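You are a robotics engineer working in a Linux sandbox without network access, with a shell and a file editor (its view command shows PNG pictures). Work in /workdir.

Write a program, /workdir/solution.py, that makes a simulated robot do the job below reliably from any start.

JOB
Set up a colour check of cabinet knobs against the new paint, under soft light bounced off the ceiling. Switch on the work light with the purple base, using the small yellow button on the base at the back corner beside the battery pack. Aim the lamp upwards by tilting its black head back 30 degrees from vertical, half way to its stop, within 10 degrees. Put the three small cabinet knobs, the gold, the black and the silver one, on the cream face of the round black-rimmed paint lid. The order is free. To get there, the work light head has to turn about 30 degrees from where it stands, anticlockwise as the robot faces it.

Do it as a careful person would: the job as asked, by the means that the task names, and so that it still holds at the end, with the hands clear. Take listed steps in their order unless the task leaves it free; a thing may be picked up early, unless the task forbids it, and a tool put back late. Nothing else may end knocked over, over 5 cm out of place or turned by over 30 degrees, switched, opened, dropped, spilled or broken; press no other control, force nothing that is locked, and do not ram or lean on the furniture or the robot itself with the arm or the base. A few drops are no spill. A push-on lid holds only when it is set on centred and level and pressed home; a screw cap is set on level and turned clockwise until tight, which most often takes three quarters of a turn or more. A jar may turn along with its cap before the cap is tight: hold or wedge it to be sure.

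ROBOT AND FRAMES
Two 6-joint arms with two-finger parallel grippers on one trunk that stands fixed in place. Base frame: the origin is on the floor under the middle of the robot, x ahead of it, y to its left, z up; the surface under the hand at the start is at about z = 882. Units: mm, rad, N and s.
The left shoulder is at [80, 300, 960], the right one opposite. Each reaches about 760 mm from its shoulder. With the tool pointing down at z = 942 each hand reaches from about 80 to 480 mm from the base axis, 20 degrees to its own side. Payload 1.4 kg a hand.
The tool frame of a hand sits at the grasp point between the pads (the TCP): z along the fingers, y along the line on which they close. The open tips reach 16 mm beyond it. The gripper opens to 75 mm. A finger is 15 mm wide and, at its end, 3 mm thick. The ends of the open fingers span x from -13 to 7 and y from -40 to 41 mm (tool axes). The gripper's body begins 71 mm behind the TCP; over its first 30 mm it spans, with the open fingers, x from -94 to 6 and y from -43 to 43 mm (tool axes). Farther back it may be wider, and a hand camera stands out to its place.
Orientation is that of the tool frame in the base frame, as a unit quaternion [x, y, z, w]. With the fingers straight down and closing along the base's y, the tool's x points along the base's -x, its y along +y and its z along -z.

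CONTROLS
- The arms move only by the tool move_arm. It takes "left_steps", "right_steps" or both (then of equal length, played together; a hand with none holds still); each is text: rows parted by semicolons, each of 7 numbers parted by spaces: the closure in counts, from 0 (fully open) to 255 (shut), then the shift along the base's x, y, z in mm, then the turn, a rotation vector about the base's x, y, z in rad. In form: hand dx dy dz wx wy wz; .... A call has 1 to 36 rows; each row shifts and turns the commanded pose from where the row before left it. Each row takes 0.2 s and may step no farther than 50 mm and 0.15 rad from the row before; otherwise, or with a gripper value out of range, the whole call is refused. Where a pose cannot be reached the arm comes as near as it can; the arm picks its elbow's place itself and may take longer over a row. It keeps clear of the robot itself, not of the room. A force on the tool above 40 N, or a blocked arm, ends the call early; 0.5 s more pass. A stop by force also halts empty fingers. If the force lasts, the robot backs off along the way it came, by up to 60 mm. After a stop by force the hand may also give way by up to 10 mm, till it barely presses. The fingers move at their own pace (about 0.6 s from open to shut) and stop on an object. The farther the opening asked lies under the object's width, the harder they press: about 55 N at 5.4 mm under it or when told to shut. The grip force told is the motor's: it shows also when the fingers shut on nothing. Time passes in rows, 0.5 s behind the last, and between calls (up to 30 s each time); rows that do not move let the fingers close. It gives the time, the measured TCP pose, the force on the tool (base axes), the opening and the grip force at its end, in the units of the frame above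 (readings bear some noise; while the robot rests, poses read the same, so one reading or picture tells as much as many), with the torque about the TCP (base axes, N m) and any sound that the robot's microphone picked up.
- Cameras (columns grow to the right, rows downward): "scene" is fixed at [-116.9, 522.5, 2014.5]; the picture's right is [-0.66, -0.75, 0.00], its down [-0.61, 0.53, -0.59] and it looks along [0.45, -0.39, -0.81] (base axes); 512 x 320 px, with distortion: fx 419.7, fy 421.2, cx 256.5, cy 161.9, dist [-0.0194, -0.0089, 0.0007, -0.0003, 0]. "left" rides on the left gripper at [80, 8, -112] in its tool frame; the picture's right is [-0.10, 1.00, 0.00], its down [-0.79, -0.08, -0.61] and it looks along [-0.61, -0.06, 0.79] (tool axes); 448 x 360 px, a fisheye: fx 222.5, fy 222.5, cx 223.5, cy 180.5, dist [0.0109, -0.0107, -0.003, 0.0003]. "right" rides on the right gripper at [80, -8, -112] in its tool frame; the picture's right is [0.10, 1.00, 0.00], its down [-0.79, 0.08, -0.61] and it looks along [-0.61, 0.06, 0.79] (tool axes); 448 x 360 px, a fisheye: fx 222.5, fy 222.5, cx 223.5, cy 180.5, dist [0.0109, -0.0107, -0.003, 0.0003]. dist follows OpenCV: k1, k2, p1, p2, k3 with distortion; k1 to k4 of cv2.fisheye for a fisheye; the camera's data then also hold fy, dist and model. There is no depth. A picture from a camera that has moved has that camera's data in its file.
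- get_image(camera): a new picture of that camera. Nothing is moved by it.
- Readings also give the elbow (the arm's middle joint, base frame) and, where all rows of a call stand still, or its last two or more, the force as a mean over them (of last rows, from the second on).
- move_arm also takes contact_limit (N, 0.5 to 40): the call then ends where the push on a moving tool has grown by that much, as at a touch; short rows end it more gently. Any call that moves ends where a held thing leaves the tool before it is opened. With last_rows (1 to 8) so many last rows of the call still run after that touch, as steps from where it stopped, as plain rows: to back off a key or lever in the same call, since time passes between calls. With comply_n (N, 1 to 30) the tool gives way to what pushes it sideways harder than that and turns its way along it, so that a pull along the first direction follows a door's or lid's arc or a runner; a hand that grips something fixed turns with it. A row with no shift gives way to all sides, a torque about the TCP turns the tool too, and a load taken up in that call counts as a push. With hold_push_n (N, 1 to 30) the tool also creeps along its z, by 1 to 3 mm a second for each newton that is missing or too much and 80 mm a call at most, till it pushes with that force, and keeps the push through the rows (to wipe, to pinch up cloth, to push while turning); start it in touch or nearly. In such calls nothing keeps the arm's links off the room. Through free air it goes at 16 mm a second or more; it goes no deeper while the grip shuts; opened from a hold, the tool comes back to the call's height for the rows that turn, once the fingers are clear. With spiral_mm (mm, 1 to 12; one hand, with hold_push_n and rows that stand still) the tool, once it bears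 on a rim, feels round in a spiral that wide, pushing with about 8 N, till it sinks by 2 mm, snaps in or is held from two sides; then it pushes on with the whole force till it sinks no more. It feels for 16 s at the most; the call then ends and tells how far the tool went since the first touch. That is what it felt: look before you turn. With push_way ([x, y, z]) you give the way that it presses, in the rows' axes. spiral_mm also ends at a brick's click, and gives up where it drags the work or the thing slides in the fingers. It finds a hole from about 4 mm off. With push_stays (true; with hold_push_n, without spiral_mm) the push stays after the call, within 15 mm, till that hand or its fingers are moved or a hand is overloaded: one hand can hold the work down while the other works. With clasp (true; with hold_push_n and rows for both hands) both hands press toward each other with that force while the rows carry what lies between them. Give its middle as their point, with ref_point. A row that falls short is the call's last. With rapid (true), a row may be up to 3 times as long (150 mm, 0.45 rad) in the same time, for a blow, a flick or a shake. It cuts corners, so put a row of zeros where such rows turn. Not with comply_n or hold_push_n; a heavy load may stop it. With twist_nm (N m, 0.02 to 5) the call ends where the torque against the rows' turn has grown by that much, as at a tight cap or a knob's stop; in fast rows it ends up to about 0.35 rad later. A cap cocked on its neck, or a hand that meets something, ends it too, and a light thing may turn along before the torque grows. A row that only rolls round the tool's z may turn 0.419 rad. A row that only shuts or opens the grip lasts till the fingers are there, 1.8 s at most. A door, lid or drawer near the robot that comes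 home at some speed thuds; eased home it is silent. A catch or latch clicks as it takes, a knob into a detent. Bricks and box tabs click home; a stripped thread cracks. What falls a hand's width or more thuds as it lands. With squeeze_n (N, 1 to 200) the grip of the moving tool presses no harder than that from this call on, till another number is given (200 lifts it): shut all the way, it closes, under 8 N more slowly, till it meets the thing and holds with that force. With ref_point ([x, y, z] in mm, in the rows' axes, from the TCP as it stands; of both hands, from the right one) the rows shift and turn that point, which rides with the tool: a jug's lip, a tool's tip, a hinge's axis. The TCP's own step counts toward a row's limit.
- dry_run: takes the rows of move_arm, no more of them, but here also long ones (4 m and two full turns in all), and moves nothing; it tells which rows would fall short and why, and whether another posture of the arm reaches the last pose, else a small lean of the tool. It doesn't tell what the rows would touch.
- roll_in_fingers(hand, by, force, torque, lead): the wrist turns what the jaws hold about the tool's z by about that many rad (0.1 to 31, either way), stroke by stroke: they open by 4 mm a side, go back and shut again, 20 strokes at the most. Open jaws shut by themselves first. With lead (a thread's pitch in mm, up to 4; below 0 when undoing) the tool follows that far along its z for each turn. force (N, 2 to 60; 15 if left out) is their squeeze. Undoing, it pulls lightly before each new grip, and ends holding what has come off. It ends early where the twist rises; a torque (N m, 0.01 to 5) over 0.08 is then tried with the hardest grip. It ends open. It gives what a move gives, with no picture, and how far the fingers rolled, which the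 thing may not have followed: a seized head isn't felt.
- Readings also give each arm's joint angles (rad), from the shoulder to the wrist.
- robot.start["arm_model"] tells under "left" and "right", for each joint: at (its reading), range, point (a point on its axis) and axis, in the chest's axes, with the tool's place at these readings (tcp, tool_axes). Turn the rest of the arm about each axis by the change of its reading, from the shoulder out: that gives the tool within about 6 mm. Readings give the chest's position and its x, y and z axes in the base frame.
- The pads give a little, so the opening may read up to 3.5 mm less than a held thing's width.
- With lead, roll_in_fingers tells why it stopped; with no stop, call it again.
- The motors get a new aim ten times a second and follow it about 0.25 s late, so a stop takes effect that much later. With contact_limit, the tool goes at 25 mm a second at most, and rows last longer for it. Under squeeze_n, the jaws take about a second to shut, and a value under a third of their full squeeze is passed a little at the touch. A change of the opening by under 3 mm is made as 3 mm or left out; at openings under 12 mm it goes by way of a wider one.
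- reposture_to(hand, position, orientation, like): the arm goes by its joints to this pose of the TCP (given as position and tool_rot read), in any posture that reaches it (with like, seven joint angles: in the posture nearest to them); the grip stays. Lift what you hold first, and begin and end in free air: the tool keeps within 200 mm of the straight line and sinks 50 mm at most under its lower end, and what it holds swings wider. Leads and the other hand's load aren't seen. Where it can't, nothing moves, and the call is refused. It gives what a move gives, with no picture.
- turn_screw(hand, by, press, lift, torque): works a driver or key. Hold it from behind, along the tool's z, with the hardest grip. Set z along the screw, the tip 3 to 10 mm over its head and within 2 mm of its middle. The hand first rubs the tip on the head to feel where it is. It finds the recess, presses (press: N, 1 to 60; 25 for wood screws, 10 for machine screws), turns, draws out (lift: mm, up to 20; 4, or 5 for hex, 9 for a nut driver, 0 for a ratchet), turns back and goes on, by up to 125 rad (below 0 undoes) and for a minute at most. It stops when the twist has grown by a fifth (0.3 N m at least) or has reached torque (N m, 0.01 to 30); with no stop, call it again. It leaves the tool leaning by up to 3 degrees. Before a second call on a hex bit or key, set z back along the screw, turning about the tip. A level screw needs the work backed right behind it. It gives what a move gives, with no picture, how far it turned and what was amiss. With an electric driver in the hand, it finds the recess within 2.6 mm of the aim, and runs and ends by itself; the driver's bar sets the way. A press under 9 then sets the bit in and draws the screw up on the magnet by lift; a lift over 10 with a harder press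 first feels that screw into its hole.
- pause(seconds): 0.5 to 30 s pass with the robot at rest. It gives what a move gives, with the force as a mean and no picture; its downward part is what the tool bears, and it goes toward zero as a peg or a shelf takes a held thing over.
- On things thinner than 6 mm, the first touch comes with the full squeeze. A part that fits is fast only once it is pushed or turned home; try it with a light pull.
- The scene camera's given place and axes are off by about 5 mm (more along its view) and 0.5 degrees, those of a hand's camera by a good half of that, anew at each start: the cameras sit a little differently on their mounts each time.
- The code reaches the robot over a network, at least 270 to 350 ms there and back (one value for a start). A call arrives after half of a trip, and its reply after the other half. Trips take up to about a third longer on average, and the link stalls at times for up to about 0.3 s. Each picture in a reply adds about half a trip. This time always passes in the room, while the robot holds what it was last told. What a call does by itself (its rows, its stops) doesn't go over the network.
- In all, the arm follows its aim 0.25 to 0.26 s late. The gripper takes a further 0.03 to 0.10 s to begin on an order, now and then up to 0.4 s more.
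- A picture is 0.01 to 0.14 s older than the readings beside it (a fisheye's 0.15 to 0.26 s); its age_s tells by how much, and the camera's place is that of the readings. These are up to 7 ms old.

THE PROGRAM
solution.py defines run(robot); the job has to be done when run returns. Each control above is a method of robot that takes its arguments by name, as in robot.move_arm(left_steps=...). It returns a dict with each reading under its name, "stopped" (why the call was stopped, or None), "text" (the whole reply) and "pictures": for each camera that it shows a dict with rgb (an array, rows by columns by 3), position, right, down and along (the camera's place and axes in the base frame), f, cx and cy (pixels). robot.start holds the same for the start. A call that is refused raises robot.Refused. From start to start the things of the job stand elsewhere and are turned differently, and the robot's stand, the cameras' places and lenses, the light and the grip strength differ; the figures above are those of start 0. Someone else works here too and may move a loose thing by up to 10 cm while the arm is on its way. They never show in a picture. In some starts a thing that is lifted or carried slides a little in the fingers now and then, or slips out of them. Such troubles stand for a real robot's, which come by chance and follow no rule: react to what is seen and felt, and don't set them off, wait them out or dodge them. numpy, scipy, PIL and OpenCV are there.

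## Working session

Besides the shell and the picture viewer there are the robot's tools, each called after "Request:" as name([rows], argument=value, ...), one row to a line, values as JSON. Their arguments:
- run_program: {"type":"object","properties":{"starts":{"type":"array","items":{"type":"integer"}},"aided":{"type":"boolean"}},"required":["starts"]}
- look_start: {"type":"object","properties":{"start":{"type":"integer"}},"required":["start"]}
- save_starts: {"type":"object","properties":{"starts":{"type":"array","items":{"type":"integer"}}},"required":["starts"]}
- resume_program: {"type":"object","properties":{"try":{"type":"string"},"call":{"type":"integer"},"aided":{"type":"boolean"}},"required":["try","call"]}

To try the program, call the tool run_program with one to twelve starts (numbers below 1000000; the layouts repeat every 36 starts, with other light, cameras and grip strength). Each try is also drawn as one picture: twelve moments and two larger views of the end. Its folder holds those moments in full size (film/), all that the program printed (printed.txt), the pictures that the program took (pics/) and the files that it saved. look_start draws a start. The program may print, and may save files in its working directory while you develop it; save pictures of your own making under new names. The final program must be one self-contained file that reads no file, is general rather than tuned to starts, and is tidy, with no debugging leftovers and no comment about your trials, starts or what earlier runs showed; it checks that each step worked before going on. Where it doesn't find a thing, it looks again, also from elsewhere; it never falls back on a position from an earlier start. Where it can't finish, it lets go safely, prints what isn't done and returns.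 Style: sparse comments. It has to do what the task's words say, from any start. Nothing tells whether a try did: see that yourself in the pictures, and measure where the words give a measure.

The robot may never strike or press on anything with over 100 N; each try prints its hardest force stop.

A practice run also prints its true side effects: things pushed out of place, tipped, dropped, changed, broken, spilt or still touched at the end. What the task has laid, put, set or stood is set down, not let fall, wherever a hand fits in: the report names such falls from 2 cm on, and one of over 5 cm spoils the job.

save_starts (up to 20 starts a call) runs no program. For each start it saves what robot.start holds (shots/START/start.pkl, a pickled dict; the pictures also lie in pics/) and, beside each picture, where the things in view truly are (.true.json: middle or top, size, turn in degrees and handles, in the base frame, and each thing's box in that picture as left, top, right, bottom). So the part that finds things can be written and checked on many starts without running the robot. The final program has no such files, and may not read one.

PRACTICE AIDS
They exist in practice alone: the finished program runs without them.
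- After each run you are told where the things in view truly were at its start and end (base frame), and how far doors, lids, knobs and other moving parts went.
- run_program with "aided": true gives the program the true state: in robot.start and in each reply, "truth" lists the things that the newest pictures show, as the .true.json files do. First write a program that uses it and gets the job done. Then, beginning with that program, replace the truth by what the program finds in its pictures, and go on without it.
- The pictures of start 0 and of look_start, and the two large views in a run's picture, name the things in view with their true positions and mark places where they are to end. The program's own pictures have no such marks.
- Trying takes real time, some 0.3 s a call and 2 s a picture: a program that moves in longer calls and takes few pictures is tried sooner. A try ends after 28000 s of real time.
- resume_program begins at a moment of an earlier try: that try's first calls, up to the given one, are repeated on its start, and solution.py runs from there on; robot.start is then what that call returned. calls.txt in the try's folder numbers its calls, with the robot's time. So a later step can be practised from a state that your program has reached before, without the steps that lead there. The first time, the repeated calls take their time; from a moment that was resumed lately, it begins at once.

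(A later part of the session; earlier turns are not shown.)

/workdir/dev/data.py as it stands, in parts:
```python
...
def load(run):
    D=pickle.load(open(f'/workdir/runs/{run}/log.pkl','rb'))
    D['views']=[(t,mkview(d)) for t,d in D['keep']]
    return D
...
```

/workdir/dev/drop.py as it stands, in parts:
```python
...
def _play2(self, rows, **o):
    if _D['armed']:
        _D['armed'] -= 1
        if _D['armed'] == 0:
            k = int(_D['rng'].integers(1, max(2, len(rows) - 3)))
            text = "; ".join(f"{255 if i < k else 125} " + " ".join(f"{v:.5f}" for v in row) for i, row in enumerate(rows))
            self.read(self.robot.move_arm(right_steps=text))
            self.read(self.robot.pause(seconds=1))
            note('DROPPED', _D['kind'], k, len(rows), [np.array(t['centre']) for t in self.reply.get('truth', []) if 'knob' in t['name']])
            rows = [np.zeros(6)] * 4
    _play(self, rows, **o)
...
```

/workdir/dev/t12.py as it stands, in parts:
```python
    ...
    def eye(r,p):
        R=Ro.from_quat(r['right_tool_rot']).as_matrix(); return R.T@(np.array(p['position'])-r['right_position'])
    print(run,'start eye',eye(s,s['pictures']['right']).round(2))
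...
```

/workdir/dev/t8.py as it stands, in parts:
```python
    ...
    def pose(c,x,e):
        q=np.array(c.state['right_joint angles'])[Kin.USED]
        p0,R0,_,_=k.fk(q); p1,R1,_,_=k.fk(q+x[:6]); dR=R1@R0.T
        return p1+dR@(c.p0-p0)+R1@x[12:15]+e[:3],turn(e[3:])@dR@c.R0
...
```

```bash
cd /workdir; cat src/50_job.py
```

```text
class Job:
    def __init__(self, robot):
        self.robot = robot
        self.left, self.right = Arm(robot, "left"), Arm(robot, "right")
        self.pattern = self.lid = self.lamp = None
        self.knobs, self.unseen, self.grasp = {}, [], GRASP

    def park(self, arm):
        arm.travel(*arm.post(55 if arm is self.left else -30, 240))

    def look(self, arm, pose=None):
        """A hand picture located on the counter, or None."""
        if pose is not None:
            arm.travel(*pose)
        view = arm.picture()
        located = arm.learn(view, self.pattern)
        keep(sys._getframe(1).f_code.co_name + ('' if located else ' lost'), view)
        note('LOST view') if not located else None
        return view if located else None

    def calibrate(self, arm, posts):
        """Looks from several posts to find the camera's seat and the arm's errors."""
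        views = []
        for post in posts:
            arm.travel(*arm.post(*post))
            views.append(arm.picture())
        arm.find_fingers(views)
        views = [view for view in views if arm.learn(view, self.pattern)]
        note('calibrate', len(views), np.degrees(arm.error[:6]), arm.error[6:], arm.eye_shift)
        if len(views) < 2:
            raise Trouble(f"the {arm.side} hand camera does not recognise the counter")
        return views

    def prepare(self):
        for arm in (self.left, self.right):
            arm.line(arm.pose()[0] + [-10, 0, 110], pointing(0, 6))
            self.park(arm)
        scene = View(self.robot.get_image(camera="scene")["pictures"]["scene"])
        self.pattern = speckle(scene)[0]
        views = self.calibrate(self.right, [(-5, 345), (12, 440), (28, 345), (45, 345)])
        circles = [circle for circle in map(find_lid, views) if circle is not None]
        if circles:
            # The lid's known size sets the scale of the scene camera's map.
            circle = np.median(circles, axis=0)
            scene.p = above(circle, 0) + (scene.p - above(circle, 0)) * LID_FACE_RADIUS / circle[2]
            self.pattern = speckle(scene)[0]
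            self.right.forget()
            views = [view for view in views if self.right.learn(view, self.pattern)]
        keep('scene', scene); [keep('survey', v) for v in views]
        circles = [circle for circle in map(find_lid, views) if circle is not None]
        if circles:
            self.lid = np.median(circles, axis=0)[:2]
            self.search(views)

    def wide_views(self):
        """Looks from one post after another, giving the last few views each time."""
        arm, views = self.right, []
        middle = 15 if self.lid is None else arm.bearing(self.lid)
        for swing, *rest in ((14, 400), (32, 345), (-6, 370), (6, 280, 200), (22, 440, 210), (48, 345), (-22, 345)):
            view = self.look(arm, arm.post(middle + swing, *rest))
            if view is not None:
                views.append(view)
                yield views[-4:]

    def view_lid(self, aside=0):
        """Finds the lid anew and gives a view of it from close above."""
        arm = self.right
        for _ in range(4):
            circle = None
            if self.lid is not None:
                view = self.look(arm, arm.post(arm.bearing(self.lid) + aside, min(arm.radius(self.lid) - 55, 580), 155))
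                circle = None if view is None else find_lid(view)
                if circle is not None and apart(circle, self.lid) < 20:
                    self.lid = circle[:2]
                    return view
            if circle is None:
                circle = next((c for c in (find_lid(views[-1]) for views in self.wide_views()) if c is not None), None)
            self.lid = None if circle is None else circle[:2]
        raise Trouble("the paint lid was not found")

    def search(self, views):
        """Looks all over the counter for the knobs that are not yet found."""
        for kind in self.missing():
            self.mark(kind, find_knob(views, kind, self.lid, self.right.base + 480 * heading(20), 340))

    def missing(self):
        return [kind for kind in KNOB_RINGS if kind not in self.knobs]

    def mark(self, kind, centre):
        if centre is not None:
            self.knobs[kind] = centre

    def survey(self):
        """Finds the lid and the knobs anew: first where they should be, then anywhere."""
        loose = {kind: centre for kind, centre in self.knobs.items() if not self.on_lid(centre)}
        placed = {kind: centre - [*self.lid, 0] for kind, centre in self.knobs.items() if kind not in loose}
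        self.knobs = {}
        for aside in (0, 7):
            close = self.view_lid(aside)
            for kind in set(placed) - set(self.knobs):
                self.mark(kind, find_knob([close], kind, self.lid, placed[kind][:2] + self.lid, 15, 0.3))
            if set(placed) == set(self.knobs):
                break
        posts = self.wide_views()
        while self.missing() and (views := next(posts, None)):
            for kind in set(loose) - set(self.knobs):
                self.mark(kind, find_knob(views, kind, self.lid, loose[kind], 10))
            if len(views) >= 3:
                self.search(views)
        for kind in self.missing():
            self.mark(kind, find_knob([close], kind, self.lid, self.lid, LID_RADIUS, 0.35))
        # A knob that was set down and shows nowhere else keeps its place free.
        self.unseen = self.missing()
        for kind in set(placed) - set(self.knobs):
            self.knobs[kind] = placed[kind] + [*self.lid, 0]
        note('stock', self.lid, *[f'{k} {np.round(p[:2] - self.lid)}' for k, p in self.knobs.items()], self.unseen)

    def on_lid(self, centre):
        return apart(centre, self.lid) < LID_FACE_RADIUS - KNOB_FOOT

    def set_knobs(self):
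        if self.missing():
            self.survey()
        for _ in range(10):
            loose = [kind for kind, centre in self.knobs.items() if not self.on_lid(centre)]
            if not loose:
                break
            kind = min(loose, key=lambda kind: apart(self.knobs[kind], self.lid))
            try:
                self.fetch(kind)
            except Trouble as trouble:
                note('TROUBLE', trouble)
                self.let_go()
            self.survey()
        left = [kind for kind in KNOB_RINGS if kind in self.unseen or not self.on_lid(self.knobs[kind])]
        if left:
            raise Trouble("not seen on the lid: " + ", ".join(left))

    def choose_slot(self, others):
        """The next place on the lid, moved aside if another knob is too near it."""
        arm = self.right
        bearing = arm.bearing(self.lid)
        axes = turn(UP * np.radians(bearing))[:2, :2]
        # The farther off the lid is, the more the knobs keep to its near side.
        nearer = np.interp(arm.radius(self.lid), (605, 615, 655, 675), (0, 10, 10, 20))
        wanted = SLOTS[sum(map(self.on_lid, others))] - [nearer, 0]

        def centre(slot):
            return above(self.lid + axes @ slot, LID_FACE_HEIGHT + KNOB_WAIST)

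        R = self.holding(centre(wanted), bearing, 40)[1]

        def merit(slot):
            return min(clearance(centre(slot), R, others), 8) - 0.2 * apart(slot, wanted)

        slots = wanted + np.array(list(itertools.product(range(-80, 81, 2), repeat=2)))
        return centre(max(slots[(np.hypot(*slots.T) < 41 + nearer / 2) & (slots[:, 1] > -20)], key=merit))

    def holding(self, centre, bearing, tilt):
        """The tool pose that has a knob's head at this place, tilted further only where it must be."""
        R = self.right.outward(centre - pointing(bearing, tilt) @ self.grasp, tilt, bearing)
        return centre - R @ self.grasp, R

    def fetch(self, kind):
        arm, self.grasp = self.right, GRASP
        others = [centre for other, centre in self.knobs.items() if other != kind]
        slot = self.choose_slot(others)
        # The knob keeps upright by being set down with the tilt that it was taken with.
        tilts = [self.holding(p, arm.bearing(p), 34)[1][2, 2] for p in (slot, self.knobs[kind])]
        tilt = round(np.degrees(np.arccos(-max(tilts))))
        if tilt > FLATTEST + 3:
            raise Trouble(f"the {kind} knob or the lid is out of reach")
        tilt = min(tilt, FLATTEST)
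        home, bearing = self.pick(kind, tilt, others)
        del self.knobs[kind]
        try:
            self.carry(slot, tilt, others)
        except Trouble:
            if self.holds_knob():
                self.knobs[kind] = home
                arm.line(*self.holding(above(home, arm.pose()[0][2] - COUNTER), bearing, tilt))
                self.set_down(home, bearing, tilt)
            raise
        self.knobs[kind] = slot
        self.set_down(slot, arm.bearing(slot), tilt)

    def pick(self, kind, tilt, others):
        arm, centre = self.right, self.knobs[kind]
        bearings = [arm.bearing(centre) + aside for aside in range(-45, 46, 5)]
        bearing = max((b for b in bearings if arm.can(centre + 5 * UP, pointing(b, tilt))),
                      key=lambda b: min(clearance(centre, pointing(b, tilt), others), 12)
                      - 0.1 * abs(b - arm.bearing(centre)), default=arm.bearing(centre))
        arm.travel(*self.holding(centre + 85 * UP, bearing, min(tilt, LOOKING)))
        arm.grip(KNOB_GAP)
        for height in (55, 32):
            arm.line(*self.holding(centre + height * UP, bearing, min(tilt, LOOKING)))
            view = self.look(arm)
            centre = None if view is None else find_knob([view], kind, self.lid, centre, 10, 0.38)
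            if centre is None:
                raise Trouble(f"the {kind} knob is not where it was")
        p, R = self.holding(centre, bearing, tilt)
        arm.approach(p, R, -UP, (26, 15, 6, 0) if tilt > LOOKING else (16, 6, 0))
        miss = (arm.pose()[0] - p) @ R
        note('pick', kind, 'tilt', tilt, 'aside', round(bearing - arm.bearing(centre)), 'miss', miss)
        arm.grip(0)
        note('gap', arm.gap)
        if not self.holds_knob():
            raise Trouble(f"the {kind} knob was missed")
        p, R = arm.pose()
        self.grasp = (centre - p) @ R * [1, 0, 1]
        return centre, bearing

    def holds_knob(self):
        return self.right.asked_gap == 0 and 8 < self.right.gap < 36

    def carry(self, slot, tilt, others):
        """Takes the held knob over its slot, no higher than need be."""
        arm = self.right
        start, bearing = arm.pose()[0], arm.bearing(slot)
        gate = slot - 60 * heading(bearing)
        way = np.vstack([np.linspace(start, gate, 25), np.linspace(gate, slot, 8)])
        lift = 16 if all(apart(way.T, other).min() > 45 for other in others) else 34
        arm.line(above(start, slot[2] + lift - COUNTER))
        arm.line(*self.holding(gate + lift * UP, bearing, min(tilt, LOOKING)))
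        view = self.look(arm)
        circle = None if view is None else fit_lid(view, self.lid)
        note('carry', lift, None if circle is None else circle - [*self.lid, 0], arm.gap)
        if not self.holds_knob():
            raise Trouble("the knob slipped")
        if circle is None or apart(circle, self.lid) > 6:
            raise Trouble("the lid is not where it was")
        arm.line(*self.holding(slot + lift * UP, bearing, tilt))

    def set_down(self, centre, bearing, tilt):
        """Lowers the held knob till it stands, then lets go."""
        arm = self.right
        p, R = self.holding(centre, bearing, tilt)
        arm.approach(p, R, -UP, (11, 6))
        lag = 0.0
        for _ in range(16):
            before = arm.pose()[0]
            arm.nudge(np.r_[0.4 * (lag < 2) * (p - before)[:2], -2.5])
            now = arm.pose()[0]
            lag = max(0.0, lag + 2.5 - (before[2] - now[2]))
            note('   down', now - p, lag, np.array(arm.reply['right_wrist_force']))
            if lag > (4 if now[2] < p[2] + 3 else 12) or now[2] < p[2] - 7:
                break
        self.let_go()

    def let_go(self):
        """Releases what the right hand holds, and opens it wide only when it is clear of things."""
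        arm = self.right
        if self.holds_knob():
            arm.grip(KNOB_GAP)
        p, R = arm.pose()
        note('let go', p)
        if p[2] < COUNTER + 70:
            bearing, tilt = np.degrees([np.arctan2(R[1, 2], R[0, 2]), np.arccos(-R[2, 2])])
            p = above(p, 75)
            arm.line(p, arm.outward(p, round(tilt), bearing))
            arm.travel(*arm.post(arm.bearing(p), arm.radius(p) - 60, 155))
        arm.grip(OPEN)

    def find_lamp(self, arm, bearing):
        views = []
        for post in ((0, 400), (-18, 345), (18, 345), (0, 300, 230), (-36, 345), (36, 345)):
            view = self.look(arm, arm.post(bearing + post[0], *post[1:]))
            views += [] if view is None else [view]
            if len(views) > 1:
                self.lamp = Lamp.find(views[-3:])
                if self.lamp is not None:
                    note('lamp', self.lamp.state)
                    return
        raise Trouble("the work light was not found")

    def head_hold(self, angle, tilt):
        """The tool pose that has the top of the head between the fingers, from along its hinge."""
        lamp = Lamp(*self.lamp.state[:3], angle)
        return lamp.head_point([0, -26, 31]), lamp.head_axes @ lamp.axes.T @ pointing(lamp.state[2] + 90, tilt)

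    def aim_head(self):
        arm = self.right
        self.find_lamp(arm, 35 if self.lid is None else arm.bearing(self.lid) + 22)
        for attempt in range(5):
            tilt = next((t for t in range(62, 82, 2) if all(arm.can(*self.head_hold(a, t)) for a in (0, 35))), 80)
            p, R = self.head_hold(0, tilt)
            back = p - 80 * R[:, 2]
            arm.travel(back - 25 * R[:, 2], R)
            views = [self.look(arm)]
            arm.line(back, R)
            views = [view for view in views + [self.look(arm)] if view is not None]
            if not (views and self.lamp.fit(views)):
                self.find_lamp(arm, arm.bearing(p))
                continue
            angle = self.lamp.state[3]
            note('head', tilt, self.lamp.state)
            if -4 < angle - HEAD_GOAL < 7:
                return
            self.turn_head(max(angle, 0), tilt)
            arm.line(back - 25 * R[:, 2], R)
        raise Trouble(f"the head stands at about {self.lamp.state[3]:.0f} degrees")

    def turn_head(self, angle, tilt):
        arm = self.right
        p, R = self.head_hold(angle, tilt)
        arm.approach(p, R, R[:, 2], (70, 45, 20, 0))
        note('  hold miss', (arm.pose()[0] - p) @ self.lamp.axes)
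        try:
            arm.grip(0)
            note('  gripped', (arm.pose()[0] - p) @ self.lamp.axes, arm.gap)
            if 22 < arm.gap < 34:
                pivot, hinge, first = self.lamp.point(LAMP_PIVOT), -self.lamp.axes[:, 1], arm.pose()[1]
                for _ in range(3):
                    p, R = arm.pose()
                    rest = np.radians(HEAD_GOAL - angle) - turn_between(first, R) @ hinge
                    note('  rest', np.degrees(rest), np.array(arm.reply['right_wrist_force']), 10 * np.array(arm.reply['right_torque']))
                    if abs(rest) < 0.025:
                        break
                    turns = [turn(hinge * a) for a in np.linspace(0, rest, 2 + int(abs(rest) / 0.04))[1:]]
                    arm.follow([arm.joints(pivot + T @ (p - pivot), T @ R) for T in turns])
        finally:
            p0 = arm.pose()[0]
            arm.grip(OPEN)
            p, R = arm.pose()
            note('  sprang', (p - p0) @ self.lamp.axes)
            arm.line(p - 70 * R[:, 2] + 10 * UP)

    def glow(self):
        """How bright the black head looks from in front, where a lit lamp's glare covers it."""
        arm, head = self.right, self.lamp.point(LAMP_PIVOT)
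        arm.grip(0)
        p = arm.post(arm.bearing(self.lamp.state) - 28, 440, 210)[0]
        bearing = min(np.degrees(np.arctan2(head[1] - p[1], head[0] - p[0])) - 32, arm.bearing(p) + 40)
        arm.travel(p, arm.outward(p, bearing=bearing))
        view = arm.picture()
        arm.learn(view, self.pattern)
        keep('glow', view)
        levels = view.balanced().min(-1)[self.lamp.draw(view) == 4]
        if not len(levels):
            raise Trouble("the lamp's head is out of sight")
        note('glow', float(np.percentile(levels, 25)), self.left.clicks)
        return np.percentile(levels, 25)

    def switch_on(self):
        arm = self.left
        if self.lamp is None:
            self.find_lamp(self.right, 35)
        dark = self.glow()
        bearing = arm.bearing(self.lamp.point(LAMP_BUTTON))
        views = self.calibrate(arm, [(bearing + 25, 330), (bearing + 10, 420), (bearing + 5, 330), (bearing - 10, 330)])
        keep('left', views[0]); [keep('left', v) for v in views[1:]]
        found = self.lamp.fit(views)
        note('lamp', self.lamp.state, found)
        arm.clicks = 0
        for _ in range(5):
            if not found:
                self.find_lamp(arm, bearing + 10)
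            try:
                self.press()
            except Trouble as trouble:
                note('TROUBLE', trouble)
            self.park(arm)
            arm.grip(OPEN)
            if self.glow() > 1.4 * dark:
                return
            if arm.clicks >= 3:
                break
            found = False
        raise Trouble("the work light was not seen to come on")

    def press(self):
        """Presses the button till it clicks, with shut fingers that lean away from the battery."""
        arm, lamp = self.left, self.lamp
        button = lamp.point(LAMP_BUTTON)
        for tilt in range(42, 64, 2):
            R = turn(-lamp.axes[:, 0] * np.radians(14)) @ pointing(lamp.state[2], tilt)
            tip = R @ [5, 0, 16] + lamp.axes @ [1.5, -1, 0]
            if arm.can(button - tip + 85 * UP, R):
                break
        arm.grip(0)
        arm.travel(button - tip + 85 * UP, R)
        try:
            for height in (65, 45):
                arm.line(button - tip + height * UP, R)
                view = self.look(arm)
                button = None if view is None else lamp.find_button(view)
                if button is None:
                    raise Trouble("the button is not where it was")
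                note('button', tilt, (button - lamp.point(LAMP_BUTTON)) @ lamp.axes)
            p, clicks = button - tip, arm.clicks
            arm.approach(p, R, -UP, (25, 13, 5))
            for _ in range(30):
                miss = p - arm.pose()[0]
                note('   press', -miss @ lamp.axes, np.array(arm.reply['left_wrist_force']), arm.clicks)
                if arm.clicks > clicks or np.hypot(*miss[:2]) > 8 or miss[2] > 8:
                    break
                arm.nudge(np.r_[0.6 * miss[:2], -3.0])
        finally:
            arm.line(above(arm.pose()[0], LAMP_BUTTON[2] - tip[2] + 80), R)

    def clear_hands(self):
        for arm in (self.left, self.right):
            self.park(arm)
            arm.grip(OPEN)


def run(robot):
    job = Job(robot)
    steps = {"knobs onto the lid": job.set_knobs, "head tilted back": job.aim_head,
             "light on": job.switch_on, "hands clear": job.clear_hands}
    try:
        job.prepare()
    except Trouble as trouble:
        print(f"Nothing is done: {trouble}")
        return
    for name, step in steps.items():
        try:
            step()
        except Trouble as trouble:
            print(f"Not done, {name}: {trouble}")
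```

```bash
cd /workdir/dev; cat data.py; echo ------; cat t44.py; echo ------; cat t45.py; echo -----; cat sum.sh brief.sh show.py; ls ../runs | tail -20
```

```text
import pickle,numpy as np,glob,sys
sys.path.insert(0,'/workdir')
import importlib.util
def lib():
    import types
    m=types.ModuleType('S')
    exec('\n'.join(open(f).read() for f in sorted(glob.glob('/workdir/src/*.py'))), m.__dict__)
    m.note=lambda *a: None; m.keep=lambda *a: None
    return m
S=lib()
def mkview(d):
    v=S.View.__new__(S.View); v.__dict__.update(d); v.rgb=v.rgb.astype(np.float32); v.tints={}; return v
def load(run):
    D=pickle.load(open(f'/workdir/runs/{run}/log.pkl','rb'))
    D['views']=[(t,mkview(d)) for t,d in D['keep']]
    return D
def truth_map(D):
    """maps true points to the frame of the scene picture, via the lid"""
    T={}
    for t in D['start']['truth']: T.setdefault(t['name'],[]).append(t)
    return T
RUNS=['006_start0','006_start24']+[f'007_start{i}' for i in (1,3,5,7,14,25,26,29)]
def truth(D):
    """true knob places (gold, black, silver) carried into the picture frame by the lid's offset"""
    T=truth_map(D)
    lids=[S.find_lid(v) for t,v in D['views'] if t=='survey']
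    lid=np.median([l for l in lids if l is not None],axis=0)
    off=lid[:2]-np.array(T['paint can lid'][0]['centre'][:2])
    return [np.array(k['centre'][:2])+off for k in T['cabinet knob']], lid, off
------
import sys
from t42 import *
import cv2, itertools
src=open('t43.py').read(); exec(src[:src.index('for run,kind')])
orig=S.knob_colour
def make(win,both,lo,hi,dark):
    def f(view,kind):
        if kind!='silver': return orig(view,kind)
        key=(win,both,lo,hi,dark)
        if key not in view.tints:
            c=S.blur(view.balanced(),0.7); l=c.mean(-1)
            st=S.blur((c[...,2]-c[...,0])/(l+0.1),0.7)
            if win: st=st-(cv2.medianBlur(np.uint8(np.clip(st*400+128,0,255)),win)-127.5)/400
            t=S.ramp(st,lo,hi)
            if both: t=t+S.ramp(-st,0.04,0.14)*(1-S.yellow(c))
            view.tints[key]=(t*S.ramp(l,dark,dark+0.2)*(1-S.purple(c))).astype(np.float32)
        return view.tints[key]
    return f
V=[(0,0,0,.1,.55),(0,1,0,.1,.4),(71,0,0,.1,.55),(71,0,0.01,.08,.4),(71,1,0.01,.08,.4)]
C=[c for c in cases([f'019_start{i}' for i in (9,13,20,35)]) if c[1]=='silver']
OLD={c[0]:load(c[0]) for c in C}
L=[load(r) for r in ['017_start58','013_start63','018_start73','018_start67','018_start70','018_start76','013_start56','012_start49']]
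for v_ in V:
    S.knob_colour=make(*v_); out=[]
    for run,kind,P,lid,vs in C:
        D=OLD[run]; old=[v for t,v in D['views'] if t=='survey']; home=truth(D)[0][2]
        true=P[2]; others=list(P[:2])
        a,sa=find(vs,old,home,kind,lid,true,130,others)
        b,sb=find(vs,old,home,kind,lid,true,160,others+[true+[x,y,0] for x in(-15,15) for y in(-15,15)])
        out.append(f"{a-true} {sa:.2f}/{sb:.2f}")
    print(v_,*out,sep=' | ')
    o1=[];o2=[];o3=[]
    for D in L:
        v=[v for t,v in D['views'] if t.startswith('view_lid')][-1]; lid=S.find_lid(v)
        got.clear(); S.find_knob([v],'silver',lid,lid,55,0); o1.append(got[0][4]); at=got[0][3]
        got.clear(); S.find_knob([v],'silver',lid,at,10,0,True); o3.append(got[0][4])
        vs=[v for t,v in D['views'] if t=='survey']
        got.clear(); p=S.find_knob(vs,'silver',lid,np.array([511,-136]),340,0); S.find_knob(vs,'silver',lid,np.array([511,-136]),340,0,False,[p+[x,y,0] for x in(-10,10) for y in(-10,10)]); o2.append(f'{got[0][4]}/{got[1][4]}')
    print('    lid',*o1,' blob',*o3,' counter',*o2)
------
exec(open('t44.py').read().split('V=[')[0])
S.knob_colour=make(71,1,0.01,.08,.4)
T={k:[] for k in K};F={k:[] for k in K}
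for run in [f'018_start{i}' for i in range(67,79)]:
    D=load(run); order=[l.split()[2] for l in open(f'/workdir/runs/{run}/notes.txt') if ' pick ' in l]
    vs=[v for t,v in D['views'] if t.startswith('view_lid')]
    if len(vs)!=3: continue
    for n,v in enumerate(vs):
        lid=S.find_lid(v); b=np.arctan2(lid[1]+300,lid[0]-60); A=S.turn(S.UP*b)[:2,:2]
        P=[lid[:2]+A@s for s in S.SLOTS]
        for m,p in enumerate(P):
            for kind in K:
                if m<=n and kind!=order[m] or m>n and kind in order[:n+1]: continue
                got.clear(); S.find_knob([v],kind,lid,p,15,0,True,[q for i,q in enumerate(P[:n+1]) if i!=m])
                (T if m<=n else F)[kind].append(got[0][4] if got else 0)
for k in K: print(k,'true',np.round(np.sort(T[k])[:6]*100),'false',np.round(np.sort(F[k])[::-1][:6]*100))
-----
#!/bin/bash
# sum.sh run... : one line of key notes each
cd /workdir/runs
for r in "$@"; do echo -n "${r#*start}: "; grep "TROUBLE\|LOST\|glow\|find silver\|gap \|carry" $r/notes.txt | sed 's/\[[^]]*\]//; s/^[0-9]* *//; s/find silver/S/; s/carry/c/; s/gap/g/' | tr '\n' ';' | sed 's/  */ /g' | cut -c1-${W:-420}; echo; done
#!/bin/bash
# brief.sh run... : short notes
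cd /workdir/runs
for r in "$@"; do echo -n "== $r: "; grep -v "down \|rest\|gripped\|sprang\|hold miss\|calibrate\|let go\|press \|find gold\|find black\|gap \|carry" $r/notes.txt | sed 's/\[[^]]*9[34][0-9.]*\]//; s/find //; s/^[0-9]* *//; s/stock \[[^]]*\]/stock/; s/tilt //; s/aside //; s/miss //; s/lamp \[.*\]/lamp/; s/head \([0-9]*\) \[.* \([^ ][^ ]*\) *\]/head \1 \2/' | tr '\n' ';' | sed 's/  */ /g' | cut -c1-${W:-1500}; echo; done
from data import *
import cv2
run,cols,scale=sys.argv[1],int(sys.argv[2]),float(sys.argv[3]); tags=sys.argv[4:]
D=load(run); ims=[]
for i,(t,v) in enumerate(D['views']):
    if any(t.startswith(x) or x==str(i) for x in tags):
        im=v.rgb.astype(np.uint8)[...,::-1]
        im=im[:290][::-1,::-1] if v.fisheye else cv2.resize(im,(448,290))
        im=cv2.resize(im,None,fx=scale,fy=scale,interpolation=cv2.INTER_CUBIC)
        cv2.putText(im,f'{i} {t}',(5,20),0,0.6,(0,255,255),2); ims.append(im)
while len(ims)%cols: ims.append(ims[0]*0)
cv2.imwrite('/workdir/view/a.png',np.vstack([np.hstack(ims[i:i+cols]) for i in range(0,len(ims),cols)]))
014_start58
015_start58
016_start58
017_start58
018_start67
018_start68
018_start69
018_start70
018_start71
018_start72
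018_start73
018_start74
018_start75
018_start76
018_start77
018_start78
019_start13
019_start20
019_start35
019_start9
```

```bash
cd /workdir; for s in 9 13 20 35; do echo == $s; cat runs/019_start$s/notes.txt | cut -c1-220; done | head -190
```

```text
== 9
20 calibrate 4 [ 0.5 1. -0.6 4.5 0.8 2.3] [ 18.8 -14.9 1.6] [-3. -2.3 0.7]
20   find gold 4 [447.6 -96.9 937.5] 0.90
20   find black 4 [416.6 16.6 937.5] 0.89
20   find silver 4 [ 402.1 -198.4 937.5] 0.74
25   find gold 1 [447.1 -96.9 937.5] 0.95
28   find gold 1 [446.6 -96.9 937.5] 0.93
31 pick gold tilt 37 aside 0 miss [-0.4 -0. -0.5]
32 gap 29.30
35 DROPPED gold 4 14 [array([510., -86., 929.]), array([415.,  24., 929.]), array([ 398., -190.,  929.])]
38 carry 16 [-0.4 -0.2 66.3] 0.00
38 TROUBLE the knob slipped
38 let go [ 576.6 -114.6 973.3]
48   find black 1 [416.6 17.6 937.5] 0.89
48   find silver 1 [ 407.1 -193.4 937.5] 0.00
51   find silver 2 [ 402.1 -198.4 937.5] 0.86
54   find gold 3 [509.6 -93.9 937.5] 0.60
54 stock [ 637.6 -130.3] black [-221.  148.] silver [-236.  -68.] gold [-128.   36.] []
60   find gold 1 [510.6 -91.9 937.5] 0.64
63   find gold 1 [509.6 -92.4 937.5] 0.64
66 pick gold tilt 37 aside 0 miss [-4.1 0.3 -4.5]
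67 gap 14.00
71 carry 16 [-1.1 0.1 66.3] 14.00
74 TROUBLE the right arm was stopped: stopped in row 1 (right hand): the force on the tool passed its limit at 40 N (the readings are from after the stop); the commanded pose is now the measured one
75 let go [636.8 -96.5 958.3]
81   find gold 1 [ 617.8 -107.6 944.5] 0.67
85   find black 1 [417.1 17.6 937.5] 0.90
85   find silver 1 [ 402.1 -193.4 937.5] 0.00
88   find silver 2 [ 402.1 -198.4 937.5] 0.83
88 stock [ 637.6 -130.3] gold [-20.  23.] black [-221.  148.] silver [-236.  -68.] []
93   find silver 1 [ 402.1 -198.9 937.5] 0.75
96   find silver 1 [ 402.1 -198.4 937.5] 0.65
100 pick silver tilt 41 aside 0 miss [-0.9 -0. -0.3]
101 gap 29.30
104 DROPPED silver 14 22 [array([621., -98., 936.]), array([415.,  24., 929.]), array([ 553., -201.,  929.])]
107 carry 34 [-0.8 -0.4 66.5] 0.00
107 TROUBLE the knob slipped
107 let go [ 611.9 -153. 993.6]
112   find gold 1 [ 617.3 -107.6 944.5] 0.64
116   find black 1 [416.6 17.1 937.5] 0.92
122   find silver 3 [ 607.1 -328.9 937.5] 0.23
125   find silver 4 [ 631.6 -448.9 937.5] 0.32
128   find silver 4 [ 631.6 -448.9 937.5] 0.32
131   find silver 4 [ 631.6 -448.9 937.5] 0.32
134   find silver 4 [ 622.1 -446.9 937.5] 0.21
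134   find silver 1 [650.1 -68.3 944.5] 0.01
134 stock [ 637.6 -130.3] gold [-20.  23.] black [-221.  147.] ['silver']
140   find black 1 [416.1 15.6 937.5] 0.89
143   find black 1 [416.6 16.6 937.5] 0.64
147 pick black tilt 41 aside 0 miss [-2.8 1. -1.8]
148 gap 29.50
151 DROPPED black 16 21 [array([621., -98., 936.]), array([ 620., -158.,  936.]), array([ 553., -201.,  929.])]
154 carry 34 [-0.6 -0.2 66.5] 0.00
154 TROUBLE the knob slipped
154 let go [ 607.7 -152.1 1000.4]
158   find gold 1 [ 617.8 -108.1 944.5] 0.66
168   find black 3 [ 603.6 -164.4 944.5] 0.27
168   find silver 3 [642.1 64.6 937.5] 0.21
171   find black 4 [ 603.6 -164.4 944.5] 0.27
171   find silver 4 [ 635.1 -450.9 937.5] 0.29
174   find black 4 [574.1 29.1 937.5] 0.31
174   find silver 4 [ 635.1 -450.9 937.5] 0.29
177   find black 4 [ 609.1 -165.4 944.5] 0.30
177   find silver 4 [ 635.1 -450.9 937.5] 0.29
180   find black 4 [578.1 32.1 937.5] 0.20
180   find silver 4 [ 622.6 -447.9 937.5] 0.21
180   find black 1 [ 609.1 -170.8 944.5] 0.42
180   find silver 1 [641.1 -72.3 944.5] 0.02
180 stock [ 637.6 -130.3] gold [-20.  22.] black [-28. -40.] ['silver']
== 13
19 calibrate 4 [ 0.9 -0.6 -0.5 -1.6 4. 2.7] [-4.7 16.8 -8.1] [1.6 3. 0.8]
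19   find gold 4 [515.6 -4.3 937.5] 0.87
19   find black 4 [407.1 156.7 937.5] 0.83
19   find silver 4 [405.1 -57.3 937.5] 0.68
25   find gold 1 [515.1 -4.3 937.5] 0.96
28   find gold 1 [514.6 -4.3 937.5] 0.94
32 pick gold tilt 44 aside 0 miss [-5.5 0.1 -5.5]
33 gap 28.90
36 DROPPED gold 3 10 [array([545., -23., 929.]), array([411., 146., 929.]), array([406., -69., 929.])]
39 carry 16 [-0.8 -0.7 66.2] 0.00
39 TROUBLE the knob slipped
39 let go [561.9 -53.3 975.9]
49   find black 1 [407.6 157.7 937.5] 0.88
49   find silver 1 [405.1 -57.8 937.5] 0.75
55   find gold 3 [542.1 -10.3 937.5] 0.78
55 stock [634.4 -61.9] black [-227.  220.] silver [-229.    4.] gold [-92.  52.] []
61   find gold 1 [542.1 -11.3 937.5] 0.89
64   find gold 1 [542.1 -13.3 937.5] 0.87
68 pick gold tilt 44 aside 0 miss [-6.1 0.3 -5.1]
69 gap 0.00
69 TROUBLE the gold knob was missed
69 let go [542.7 -12.8 951. ]
81   find black 1 [407.6 157.7 937.5] 0.89
81   find silver 1 [404.1 -57.8 937.5] 0.75
81   find gold 1 [553.6 -1.8 937.5] 0.85
81 stock [634.3 -62. ] black [-227.  220.] silver [-230.    4.] gold [-81.  60.] []
87   find gold 1 [553.6 -3.3 937.5] 0.89
90   find gold 1 [551.6 -5.3 937.5] 0.88
94 pick gold tilt 43 aside 0 miss [-3.3 0.1 -3.8]
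95 gap 0.00
95 TROUBLE the gold knob was missed
95 let go [551.5 -5.5 950.2]
108   find black 1 [407.6 157.7 937.5] 0.90
108   find silver 1 [404.1 -57.8 937.5] 0.70
108   find gold 1 [562.6 2.2 937.5] 0.86
108 stock [634.2 -61.9] black [-227.  220.] silver [-230.    4.] gold [-72.  64.] []
114   find gold 1 [563.1 2.2 937.5] 0.88
117   find gold 1 [562.6 2.2 937.5] 0.85
121 pick gold tilt 43 aside 0 miss [0.7 0.8 0.5]
122 gap 28.80
126 carry 16 [-1.6 0.4 66. ] 28.80
130    down [-0.1 0.1 2.5] 0.00 [-3.6 -1.5 -1.2]
131    down [0.1 0.1 3. ] 2.97 [-1. -0.2 0.2]
132    down [ 0.2 0.2 -0. ] 2.48 [0. 1. 0.4]
133    down [2.2 0.4 0.2] 5.22 [2.8 1.3 2.3]
134 let go [617.2 -35.1 942.5]
140   find gold 1 [623.6 -30.2 944.5] 0.87
144   find black 1 [407.6 158.2 937.5] 0.88
144   find silver 1 [404.6 -57.3 937.5] 0.74
144 stock [634.1 -61.6] gold [-11.  31.] black [-227.  220.] silver [-230.    4.] []
149   find silver 1 [404.1 -58.3 937.5] 0.79
152   find silver 1 [403.6 -58.3 937.5] 0.75
156 pick silver tilt 43 aside 0 miss [-4.1 -0.4 -4.5]
157 gap 28.90
160 DROPPED silver 5 20 [array([622., -40., 936.]), array([411., 146., 929.]), array([458., -81., 929.])]
163 carry 16 [-0.5 -0.2 66.6] 0.00
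163 TROUBLE the knob slipped
163 let go [580.8 -95.5 979.5]
169   find gold 1 [624.6 -30.3 944.5] 0.87
173   find black 1 [407.6 157.2 937.5] 0.88
179   find silver 3 [456.6 -68.8 937.5] 0.49
182   find silver 4 [456.6 -68.8 937.5] 0.48
185   find silver 4 [456.6 -68.8 937.5] 0.47
188   find silver 4 [457.6 -70.3 937.5] 0.48
192   find silver 4 [456.6 -70.8 937.5] 0.50
192   find silver 1 [ 600.1 -131.8 944.5] 0.19
192 stock [634.1 -61.8] gold [-10.  31.] black [-227.  219.] ['silver']
198   find black 1 [408.1 158.2 937.5] 0.72
201   find black 1 [407.6 158.2 937.5] 0.90
205 pick black tilt 44 aside 0 miss [-3.6 0.7 -4.4]
206 gap 28.90
209 DROPPED black 17 24 [array([622., -40., 936.]), array([501., -81., 929.]), array([458., -81., 929.])]
212 carry 16 [-0.5 0.1 66.5] 0.00
212 TROUBLE the knob slipped
212 let go [578. -95.7 978.9]
218   find gold 1 [623.8 -30.8 944.5] 0.87
228   find black 3 [500.1 -66.8 937.5] 0.31
228   find silver 3 [457.1 -68.8 937.5] 0.46
231   find black 4 [503.1 -71.3 937.5] 0.35
231   find silver 4 [457.1 -68.8 937.5] 0.45
234   find black 4 [ 695.1 -378.8 937.5] 0.36
234   find silver 4 [456.1 -69.3 937.5] 0.42
237   find black 4 [500.6 -66.3 937.5] 0.36
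237   find silver 4 [456.6 -69.8 937.5] 0.43
240   find black 4 [500.1 -66.8 937.5] 0.35
240   find silver 4 [456.1 -71.8 937.5] 0.45
240   find black 1 [664.3 -47.2 944.5] 0.29
240   find silver 1 [ 602.3 -127.7 944.5] 0.18
240 stock [634.3 -61.7] gold [-11.  31.] ['black', 'silver']
== 20
19 calibrate 4 [-0.2 -0. -0.2 -0.8 -0.3 2. ] [-6. 4.8 -2.9] [-1.2 1.4 2.3]
19   find gold 4 [ 493. -107.7 937.5] 0.89
19   find black 4 [394.5 -63.2 937.5] 0.82
19   find silver 4 [ 440.5 -212.2 937.5] 0.80
25   find gold 1 [ 493. -107.7 937.5] 0.94
28   find gold 1 [ 492. -108.2 937.5] 0.91
31 pick gold tilt 36 aside 0 miss [-2.9 0.4 -2.9]
32 gap 29.00
35 DROPPED gold 3 11 [array([ 518., -142.,  929.]), array([399., -70., 929.]), array([ 444., -219.,  929.])]
38 carry 16 [-0.9 -0.4 66. ] 0.00
38 TROUBLE the knob slipped
38 let go [ 571.2 -189.2 975.6]
48   find black 1 [395.5 -62.7 937.5] 0.75
48   find silver 1 [ 441.5 -212.7 937.5] 0.82
54   find gold 3 [ 514.5 -136.2 937.5] 0.89
54 stock [ 631.4 -215.9] black [-236.  153.] silver [-190.    3.] gold [-117.   80.] []
60   find gold 1 [ 514.5 -136.2 937.5] 0.95
63   find gold 1 [ 513.5 -136.2 937.5] 0.90
66 pick gold tilt 36 aside 0 miss [-2. 1.1 -2.6]
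67 gap 28.70
71 carry 16 [-1.8 -0.4 66.1] 28.70
75    down [ 0.7 -0.6 0.1] 2.45 [11.9 2.4 4.5]
76    down [0.6 0.6 0.9] 5.77 [6. 1.4 4. ]
77 let go [ 630.8 -183.3 950.6]
83   find gold 1 [ 637.5 -182.6 944.5] 0.89
87   find black 1 [394.5 -63.7 937.5] 0.74
87   find silver 1 [ 442. -212.7 937.5] 0.81
87 stock [ 631.3 -216.2] gold [ 6. 34.] black [-237.  153.] silver [-189.    4.] []
92   find silver 1 [ 438.5 -213.2 937.5] 0.81
95   find silver 1 [ 440.5 -212.7 937.5] 0.81
```

```bash
cd /workdir/dev; cat t42.py; echo -----; cat t43.py; echo ----; sed -n 66,80p ../runs/019_start9/calls.txt | cut -c1-260; python3 - <<'P'
from data import *
D=load('019_start9')
for i in range(64,77):
    n,k,o=D['log'][i]
    print(i+1,n,np.round(o.get('right_position',[0]),0),o.get('right_wrist_force'),o.get('right_finger_gap'),o.get('stopped'), [t['centre'] for t in o.get('truth',[]) if 'knob' in t['name']][:1])
P
```

```text
from data import *
import re
np.set_printoptions(precision=0,suppress=True,linewidth=220)
got=[]
S.note=lambda *a: got.append(a)
K=['gold','black','silver']
def cases(runs):
  for run in runs:
    D=load(run); _,lid,off=truth(D)
    for l in open(f'/workdir/runs/{run}/notes.txt'):
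        if 'DROPPED' not in l: continue
        c=int(l.split()[0]); kind=l.split()[2]
        P=np.array(re.findall(r'-?\d+(?=\.)',l),float).reshape(3,3)+[*off,0]
        nxt=[v.call for t,v in D['views'] if v.call>c+3 and t=='pick']+[1e9]
        vs=[v for t,v in D['views'] if c<v.call<nxt[0] and t.startswith('wide')]
        yield run,kind,P,lid,vs
if __name__=='__main__':
  for run,kind,P,lid,vs in cases(sys.argv[1:]):
    true=P[K.index(kind)]; others=[p for k,p in zip(K,P) if k!=kind]
    out=[]
    for views in (vs[:3],vs[:4],vs):
        got.clear(); S.find_knob(views,kind,lid,true,130,0,True,others); a=got[0] if got else None
        got.clear(); S.find_knob(views,kind,lid,true,160,0,True,others+[true+[x,y,0] for x in(-12,12) for y in(-12,12)]); b=got[0] if got else None
        out.append(f"{len(views)}: {a and (a[3]-true)[:2]} {a and a[4]} (2nd {b and b[4]})")
    print(run[9:],kind,true,*out,sep=' | ')
-----
from t42 import *
import itertools
def score(views,kind,c):
    fits=np.array([S.knob_likeness(v,kind,c,True) for v in views])
    return np.nansum(fits,0)/np.maximum(np.isfinite(fits).sum(0),len(views)/2)
def find(views,old,home,kind,lid,near,reach,others):
    st=np.arange(-reach,reach+1,5.); g=np.array(list(itertools.product(st,st)))
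    g=S.above(g[np.hypot(*g.T)<=reach]+near[:2],16); g[S.apart(g.T,lid)<75,2]+=7
    for o in others: g=g[S.apart(g.T,o)>24]
    s=score(views,kind,g)-np.clip(score(old,kind,g),0,1)*(S.apart(g.T,home)>35)
    c,_=S.climb(lambda p:score(views,kind,p[None])[0],g[s.argmax()],[2,2,2],2)
    return c,s.max()
for run,kind,P,lid,vs in cases(sys.argv[1:]):
    D=load(run); old=[v for t,v in D['views'] if t=='survey']; home=truth(D)[0][K.index(kind)]
    true=P[K.index(kind)]; others=[p for k,p in zip(K,P) if k!=kind]
    out=[]
    for views in (vs[:3],vs):
        a,sa=find(views,old,home,kind,lid,true,130,others)
        b,sb=find(views,old,home,kind,lid,true,160,others+[true+[x,y,0] for x in(-15,15) for y in(-15,15)])
        out.append(f"{len(views)}: {a-true} {sa:.2f} (2nd {sb:.2f} {b[:2]-true[:2]})")
    print(run[9:],kind,*out,sep=' | ')
----
66 141.0 s move_arm
67 143.4 s move_arm
68 145.2 s move_arm
69 148.1 s move_arm
70 149.3 s pause
71 149.7 s get_image
72 153.6 s move_arm
73 155.7 s move_arm
74 156.6 s move_arm
75 158.2 s move_arm
76 160.2 s move_arm
77 162.8 s move_arm
78 164.5 s move_arm
79 166.5 s move_arm
80 167.9 s pause
65 move_arm [502. -75. 962.] [0.8, -0.9, 0.8] 44.5 None [[510.0, -86.0, 929.0]]
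66 move_arm [503. -76. 958.] [-0.6, -0.4, 2.3] 44.5 None [[511.0, -86.0, 928.0]]
67 move_arm [503. -75. 956.] [-1.4, -1.7, 1.0] 14.0 None [[503.0, -91.0, 928.0]]
68 move_arm [500. -77. 965.] [-3.7, -1.8, -3.5] 14.0 None [[499.0, -93.0, 937.0]]
69 move_arm [572. -98. 985.] [-6.0, -2.8, -2.4] 14.0 None [[569.0, -109.0, 956.0]]
70 pause [572. -98. 985.] [-6.3, -1.7, -1.2] 14.0 None [[569.0, -109.0, 956.0]]
71 get_image [0] None None None [[569.0, -109.0, 956.0]]
72 move_arm [632. -86. 981.] [-9.3, -2.8, -3.2] 14.0 None [[625.0, -97.0, 950.0]]
73 move_arm [ 643.  -81. 1008.] [-22.3, -7.4, -3.4] 14.0 None [[618.0, -100.0, 935.0]]
74 move_arm [639. -82. 973.] [10.2, 4.2, 1.3] 14.0 stopped in row 1 (right hand): the force on the tool passed its limit at 40 N (the readings are from after the stop); the commanded pose is now the measured one [[624.0, -98.0, 938.0]]
75 move_arm [636. -83. 973.] [2.6, 0.7, -1.3] 43.0 None [[621.0, -98.0, 936.0]]
76 move_arm [ 638.  -82. 1012.] [12.1, 4.5, 3.4] 43.0 None [[621.0, -98.0, 936.0]]
77 move_arm [ 580. -102. 1088.] [-0.9, 0.6, -2.1] 43.0 None [[621.0, -98.0, 936.0]]
```

```bash
cd /workdir/dev; python3 - <<'P'
from data import *
from scipy.spatial.transform import Rotation as Ro
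D=load('019_start9')
for i in range(70,77):
    n,k,o=D['log'][i]
    if n!='move_arm': continue
    rows=np.array([[float(x) for x in r.split()] for r in k['right_steps'].split(';')])
    print(i+1,len(rows),np.round(rows[:,1:].sum(0),2),np.round(o['right_position'],0),np.round(Ro.from_quat(o['right_tool_rot']).as_matrix()[:,2],2),o['right_joint angles'],o['t'])
    print('   ',o['text'][:300].replace('\n',' | '))
P
```

```text
72 13 [ 5.919e+01  1.261e+01 -4.760e+00  1.000e-02 -2.000e-02 -1.000e-02] [632. -86. 981.] [ 0.66  0.24 -0.72] [0.361, 0.937, 0.0, 0.599, 0.836, 1.581, -0.01] 153.6
    t: 153.6 | left_position: [197.6, 495.6, 1092.6] | left_tool_rot: [-0.456, 0.875, 0.076, 0.144] | left_wrist_force: [0.4, -0.2, 0.3] | left_torque: [0.02, -0.03, 0.02] | left_finger_gap: 75.1 | left_gripper_force: 0.1 | left_joint angles: [-0.956, -0.157, 0.0, 1.501, 1.471, 1.573, 0.003] | left_elbow: [47.9, 283.0,
73 6 [-0.26  0.86 -6.8  -0.01  0.04  0.  ] [ 643.  -81. 1008.] [ 0.7   0.25 -0.67] [0.361, 0.993, 0.0, 0.421, 0.89, 1.581, -0.01] 155.7
    t: 155.7 | left_position: [197.6, 495.6, 1092.6] | left_tool_rot: [-0.456, 0.875, 0.076, 0.144] | left_wrist_force: [-0.3, -0.5, -0.9] | left_torque: [-0.01, -0.04, 0.01] | left_finger_gap: 75.1 | left_gripper_force: 0.0 | left_joint angles: [-0.956, -0.157, 0.0, 1.501, 1.471, 1.573, 0.003] | left_elbow: [47.9, 283
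74 8 [-11.38  -3.34 -38.43  -0.04   0.1    0.  ] [639. -82. 973.] [ 0.65  0.23 -0.73] [0.363, 1.03, 0.0, 0.454, 0.901, 1.581, -0.01] 156.6
    t: 156.6 | left_position: [197.6, 495.5, 1092.7] | left_tool_rot: [-0.456, 0.875, 0.076, 0.144] | left_wrist_force: [0.1, -0.4, -0.2] | left_torque: [0.02, 0.05, -0.01] | left_finger_gap: 75.1 | left_gripper_force: 0.1 | left_joint angles: [-0.956, -0.157, 0.0, 1.501, 1.471, 1.573, 0.003] | left_elbow: [47.9, 283.0
75 3 [0. 0. 0. 0. 0. 0.] [636. -83. 973.] [ 0.64  0.23 -0.73] [0.363, 1.018, 0.0, 0.473, 0.901, 1.581, -0.01] 158.2
    t: 158.2 | left_position: [197.6, 495.5, 1092.7] | left_tool_rot: [-0.456, 0.875, 0.076, 0.144] | left_wrist_force: [0.2, -0.4, 0.0] | left_mean force: [0.23, -0.05, -0.09] | left_torque: [0.03, 0.0, 0.0] | left_finger_gap: 75.1 | left_gripper_force: 0.1 | left_joint angles: [-0.956, -0.157, 0.0, 1.501, 1.471, 1.57
76 6 [-1.000e+00 -3.700e-01  3.276e+01  2.000e-02 -7.000e-02 -0.000e+00] [ 638.  -82. 1012.] [ 0.7   0.25 -0.67] [0.363, 0.934, 0.0, 0.52, 0.85, 1.581, -0.01] 160.2
    t: 160.2 | left_position: [197.6, 495.5, 1092.7] | left_tool_rot: [-0.456, 0.875, 0.076, 0.144] | left_wrist_force: [-0.9, -0.2, 0.5] | left_torque: [0.02, -0.04, 0.02] | left_finger_gap: 75.1 | left_gripper_force: 0.0 | left_joint angles: [-0.956, -0.157, 0.0, 1.501, 1.471, 1.573, 0.003] | left_elbow: [47.9, 283.0
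77 8 [-6.005e+01 -2.051e+01  7.244e+01 -1.000e-02  3.000e-02  0.000e+00] [ 580. -102. 1088.] [ 0.68  0.25 -0.69] [0.368, 0.714, 0.0, 0.578, 1.037, 1.585, -0.009] 162.8
    t: 162.8 | left_position: [197.6, 495.5, 1092.7] | left_tool_rot: [-0.456, 0.875, 0.076, 0.144] | left_wrist_force: [-0.9, -0.2, -0.1] | left_torque: [0.0, -0.03, -0.02] | left_finger_gap: 75.1 | left_gripper_force: 0.0 | left_joint angles: [-0.956, -0.157, 0.0, 1.501, 1.471, 1.573, 0.003] | left_elbow: [47.9, 283.
```

```bash
cd /workdir/dev; python3 - <<'P'
from data import *
D=load('019_start9')
for i in (71,72,73):
    n,k,o=D['log'][i]
    print(i+1,k); print('   ',[l for l in o['text'].split('\n') if not l.startswith(('left','chest','truth'))]); print({a:b for a,b in o.items() if not a.startswith(('left','chest','truth','text','right'))})
P
```

```text
72 {'right_steps': '255 5.88609 1.24555 -0.48980 0.00094 -0.00250 -0.00088; 255 5.88775 1.24681 -0.48978 0.00094 -0.00249 -0.00088; 255 5.88055 1.24443 -0.49434 0.00095 -0.00249 -0.00088; 255 5.95463 1.27477 -0.45679 0.00092 -0.00240 -0.00088; 255 5.91069 1.25774 -0.48017 0.00095 -0.00247 -0.00088; 255 5.91500 1.25995 -0.47875 0.00095 -0.00247 -0.00088; 255 5.91948 1.26219 -0.47726 0.00095 -0.00247 -0.00088; 255 5.92287 1.26397 -0.47632 0.00096 -0.00248 -0.00088; 255 5.90746 1.25856 -0.48458 0.00098 -0.00251 -0.00088; 255 3.40137 0.75283 -0.18193 0.00051 -0.00131 -0.00048; 255 1.75524 0.36994 -0.15940 0.00028 -0.00071 -0.00026; 255 0.85096 0.17418 -0.09551 0.00014 -0.00036 -0.00013; 255 0.00000 0.00000 0.00000 0.00000 0.00000 0.00000'}
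    ['t: 153.6', 'right_position: [632.5, -85.8, 981.4]', 'right_tool_rot: [-0.169, 0.911, 0.061, 0.371]', 'right_wrist_force: [-9.3, -2.8, -3.2]', 'right_torque: [-0.01, -0.05, -0.09]', 'right_finger_gap: 14.0', 'right_gripper_force: 32.0', 'right_joint angles: [0.361, 0.937, 0.0, 0.599, 0.836, 1.581, -0.01]', 'right_elbow: [278.1, -218.0, 1116.1]', "right joints allow a turn about the tool's z of: [2.094, -2.094]"]
{'stopped': None, 't': 153.6, 'pictures': {}}
73 {'right_steps': '255 -0.11248 0.27541 -2.27743 -0.00390 0.01179 0.00130; 255 -0.11359 0.27511 -2.27848 -0.00390 0.01179 0.00130; 255 0.06066 0.19799 -1.19559 -0.00217 0.00655 0.00072; 255 -0.04796 0.07735 -0.69012 -0.00118 0.00358 0.00039; 255 -0.04548 0.03054 -0.35507 -0.00059 0.00179 0.00019; 255 0.00000 0.00000 0.00000 0.00000 0.00000 0.00000'}
    ['t: 155.7', 'right_position: [643.0, -81.4, 1007.7]', 'right_tool_rot: [-0.167, 0.898, 0.067, 0.401]', 'right_wrist_force: [-22.3, -7.4, -3.4]', 'right_torque: [-0.16, 0.19, -0.03]', 'right_finger_gap: 14.0', 'right_gripper_force: 32.3', 'right_joint angles: [0.361, 0.993, 0.0, 0.421, 0.89, 1.581, -0.01]', 'right_elbow: [285.9, -215.0, 1103.9]', "right joints allow a turn about the tool's z of: [2.094, -2.094]"]
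{'stopped': None, 't': 155.7, 'pictures': {}}
74 {'right_steps': '255 -2.27277 -0.66762 -7.68331 -0.00717 0.01978 0.00079; 255 -2.33084 -0.68950 -7.71240 -0.00713 0.01968 0.00079; 255 -2.25011 -0.65878 -7.67278 -0.00720 0.01986 0.00079; 255 -2.25842 -0.66180 -7.67767 -0.00719 0.01985 0.00079; 255 -1.23218 -0.36007 -4.23360 -0.00396 0.01092 0.00044; 255 -0.68648 -0.20193 -2.30039 -0.00216 0.00595 0.00024; 255 -0.34703 -0.10242 -1.14783 -0.00108 0.00298 0.00012; 255 0.00000 0.00000 0.00000 0.00000 0.00000 0.00000'}
    ['t: 156.6', 'right_position: [638.7, -82.5, 972.8]', 'right_tool_rot: [-0.17, 0.913, 0.06, 0.365]', 'right_wrist_force: [10.2, 4.2, 1.3]', 'right_torque: [-0.01, -0.02, 0.01]', 'right_finger_gap: 14.0', 'right_gripper_force: 31.9', 'right_joint angles: [0.363, 1.03, 0.0, 0.454, 0.901, 1.581, -0.01]', 'right_elbow: [290.2, -213.1, 1096.1]', "right joints allow a turn about the tool's z of: [2.094, -2.094]", 'stops so far: 1, the hardest at 40 N', 'stopped in row 1 (right hand): the force on the tool passed its limit at 40 N (the readings are from after the stop); the commanded pose is now the measured one']
{'stopped': 'stopped in row 1 (right hand): the force on the tool passed its limit at 40 N (the readings are from after the stop); the commanded pose is now the measured one', 't': 156.6, 'stops so far': '1, the hardest at 40 N', 'stopped in row 1 (right hand)': 'the force on the tool passed its limit at 40 N (the readings are from after the stop); the commanded pose is now the measured one', 'pictures': {}}
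```

```bash
cd /workdir; cat > solution.py <<'P'
import numpy as np
def run(robot):
    def show(o):
        print(o['t'], o['right_position'], o['right_wrist_force'], o['right_finger_gap'], o['right_joint angles'][1:5:2], o['right_joint angles'][4], o['stopped'], [t['centre'] for t in o.get('truth',[]) if 'knob' in t['name']][:1])
    show(robot.start)
    show(robot.move_arm(right_steps='255 -0.11248 0.27541 -2.27743 -0.00390 0.01179 0.00130; 255 -0.11359 0.27511 -2.27848 -0.00390 0.01179 0.00130; 255 0.06066 0.19799 -1.19559 -0.00217 0.00655 0.00072; 255 -0.04796 0.07735 -0.69012 -0.00118 0.00358 0.00039; 255 -0.04548 0.03054 -0.35507 -0.00059 0.00179 0.00019; 255 0.00000 0.00000 0.00000 0.00000 0.00000 0.00000'))
    for _ in range(6): show(robot.pause(seconds=0.5))
P
```

```text
(no output)
```

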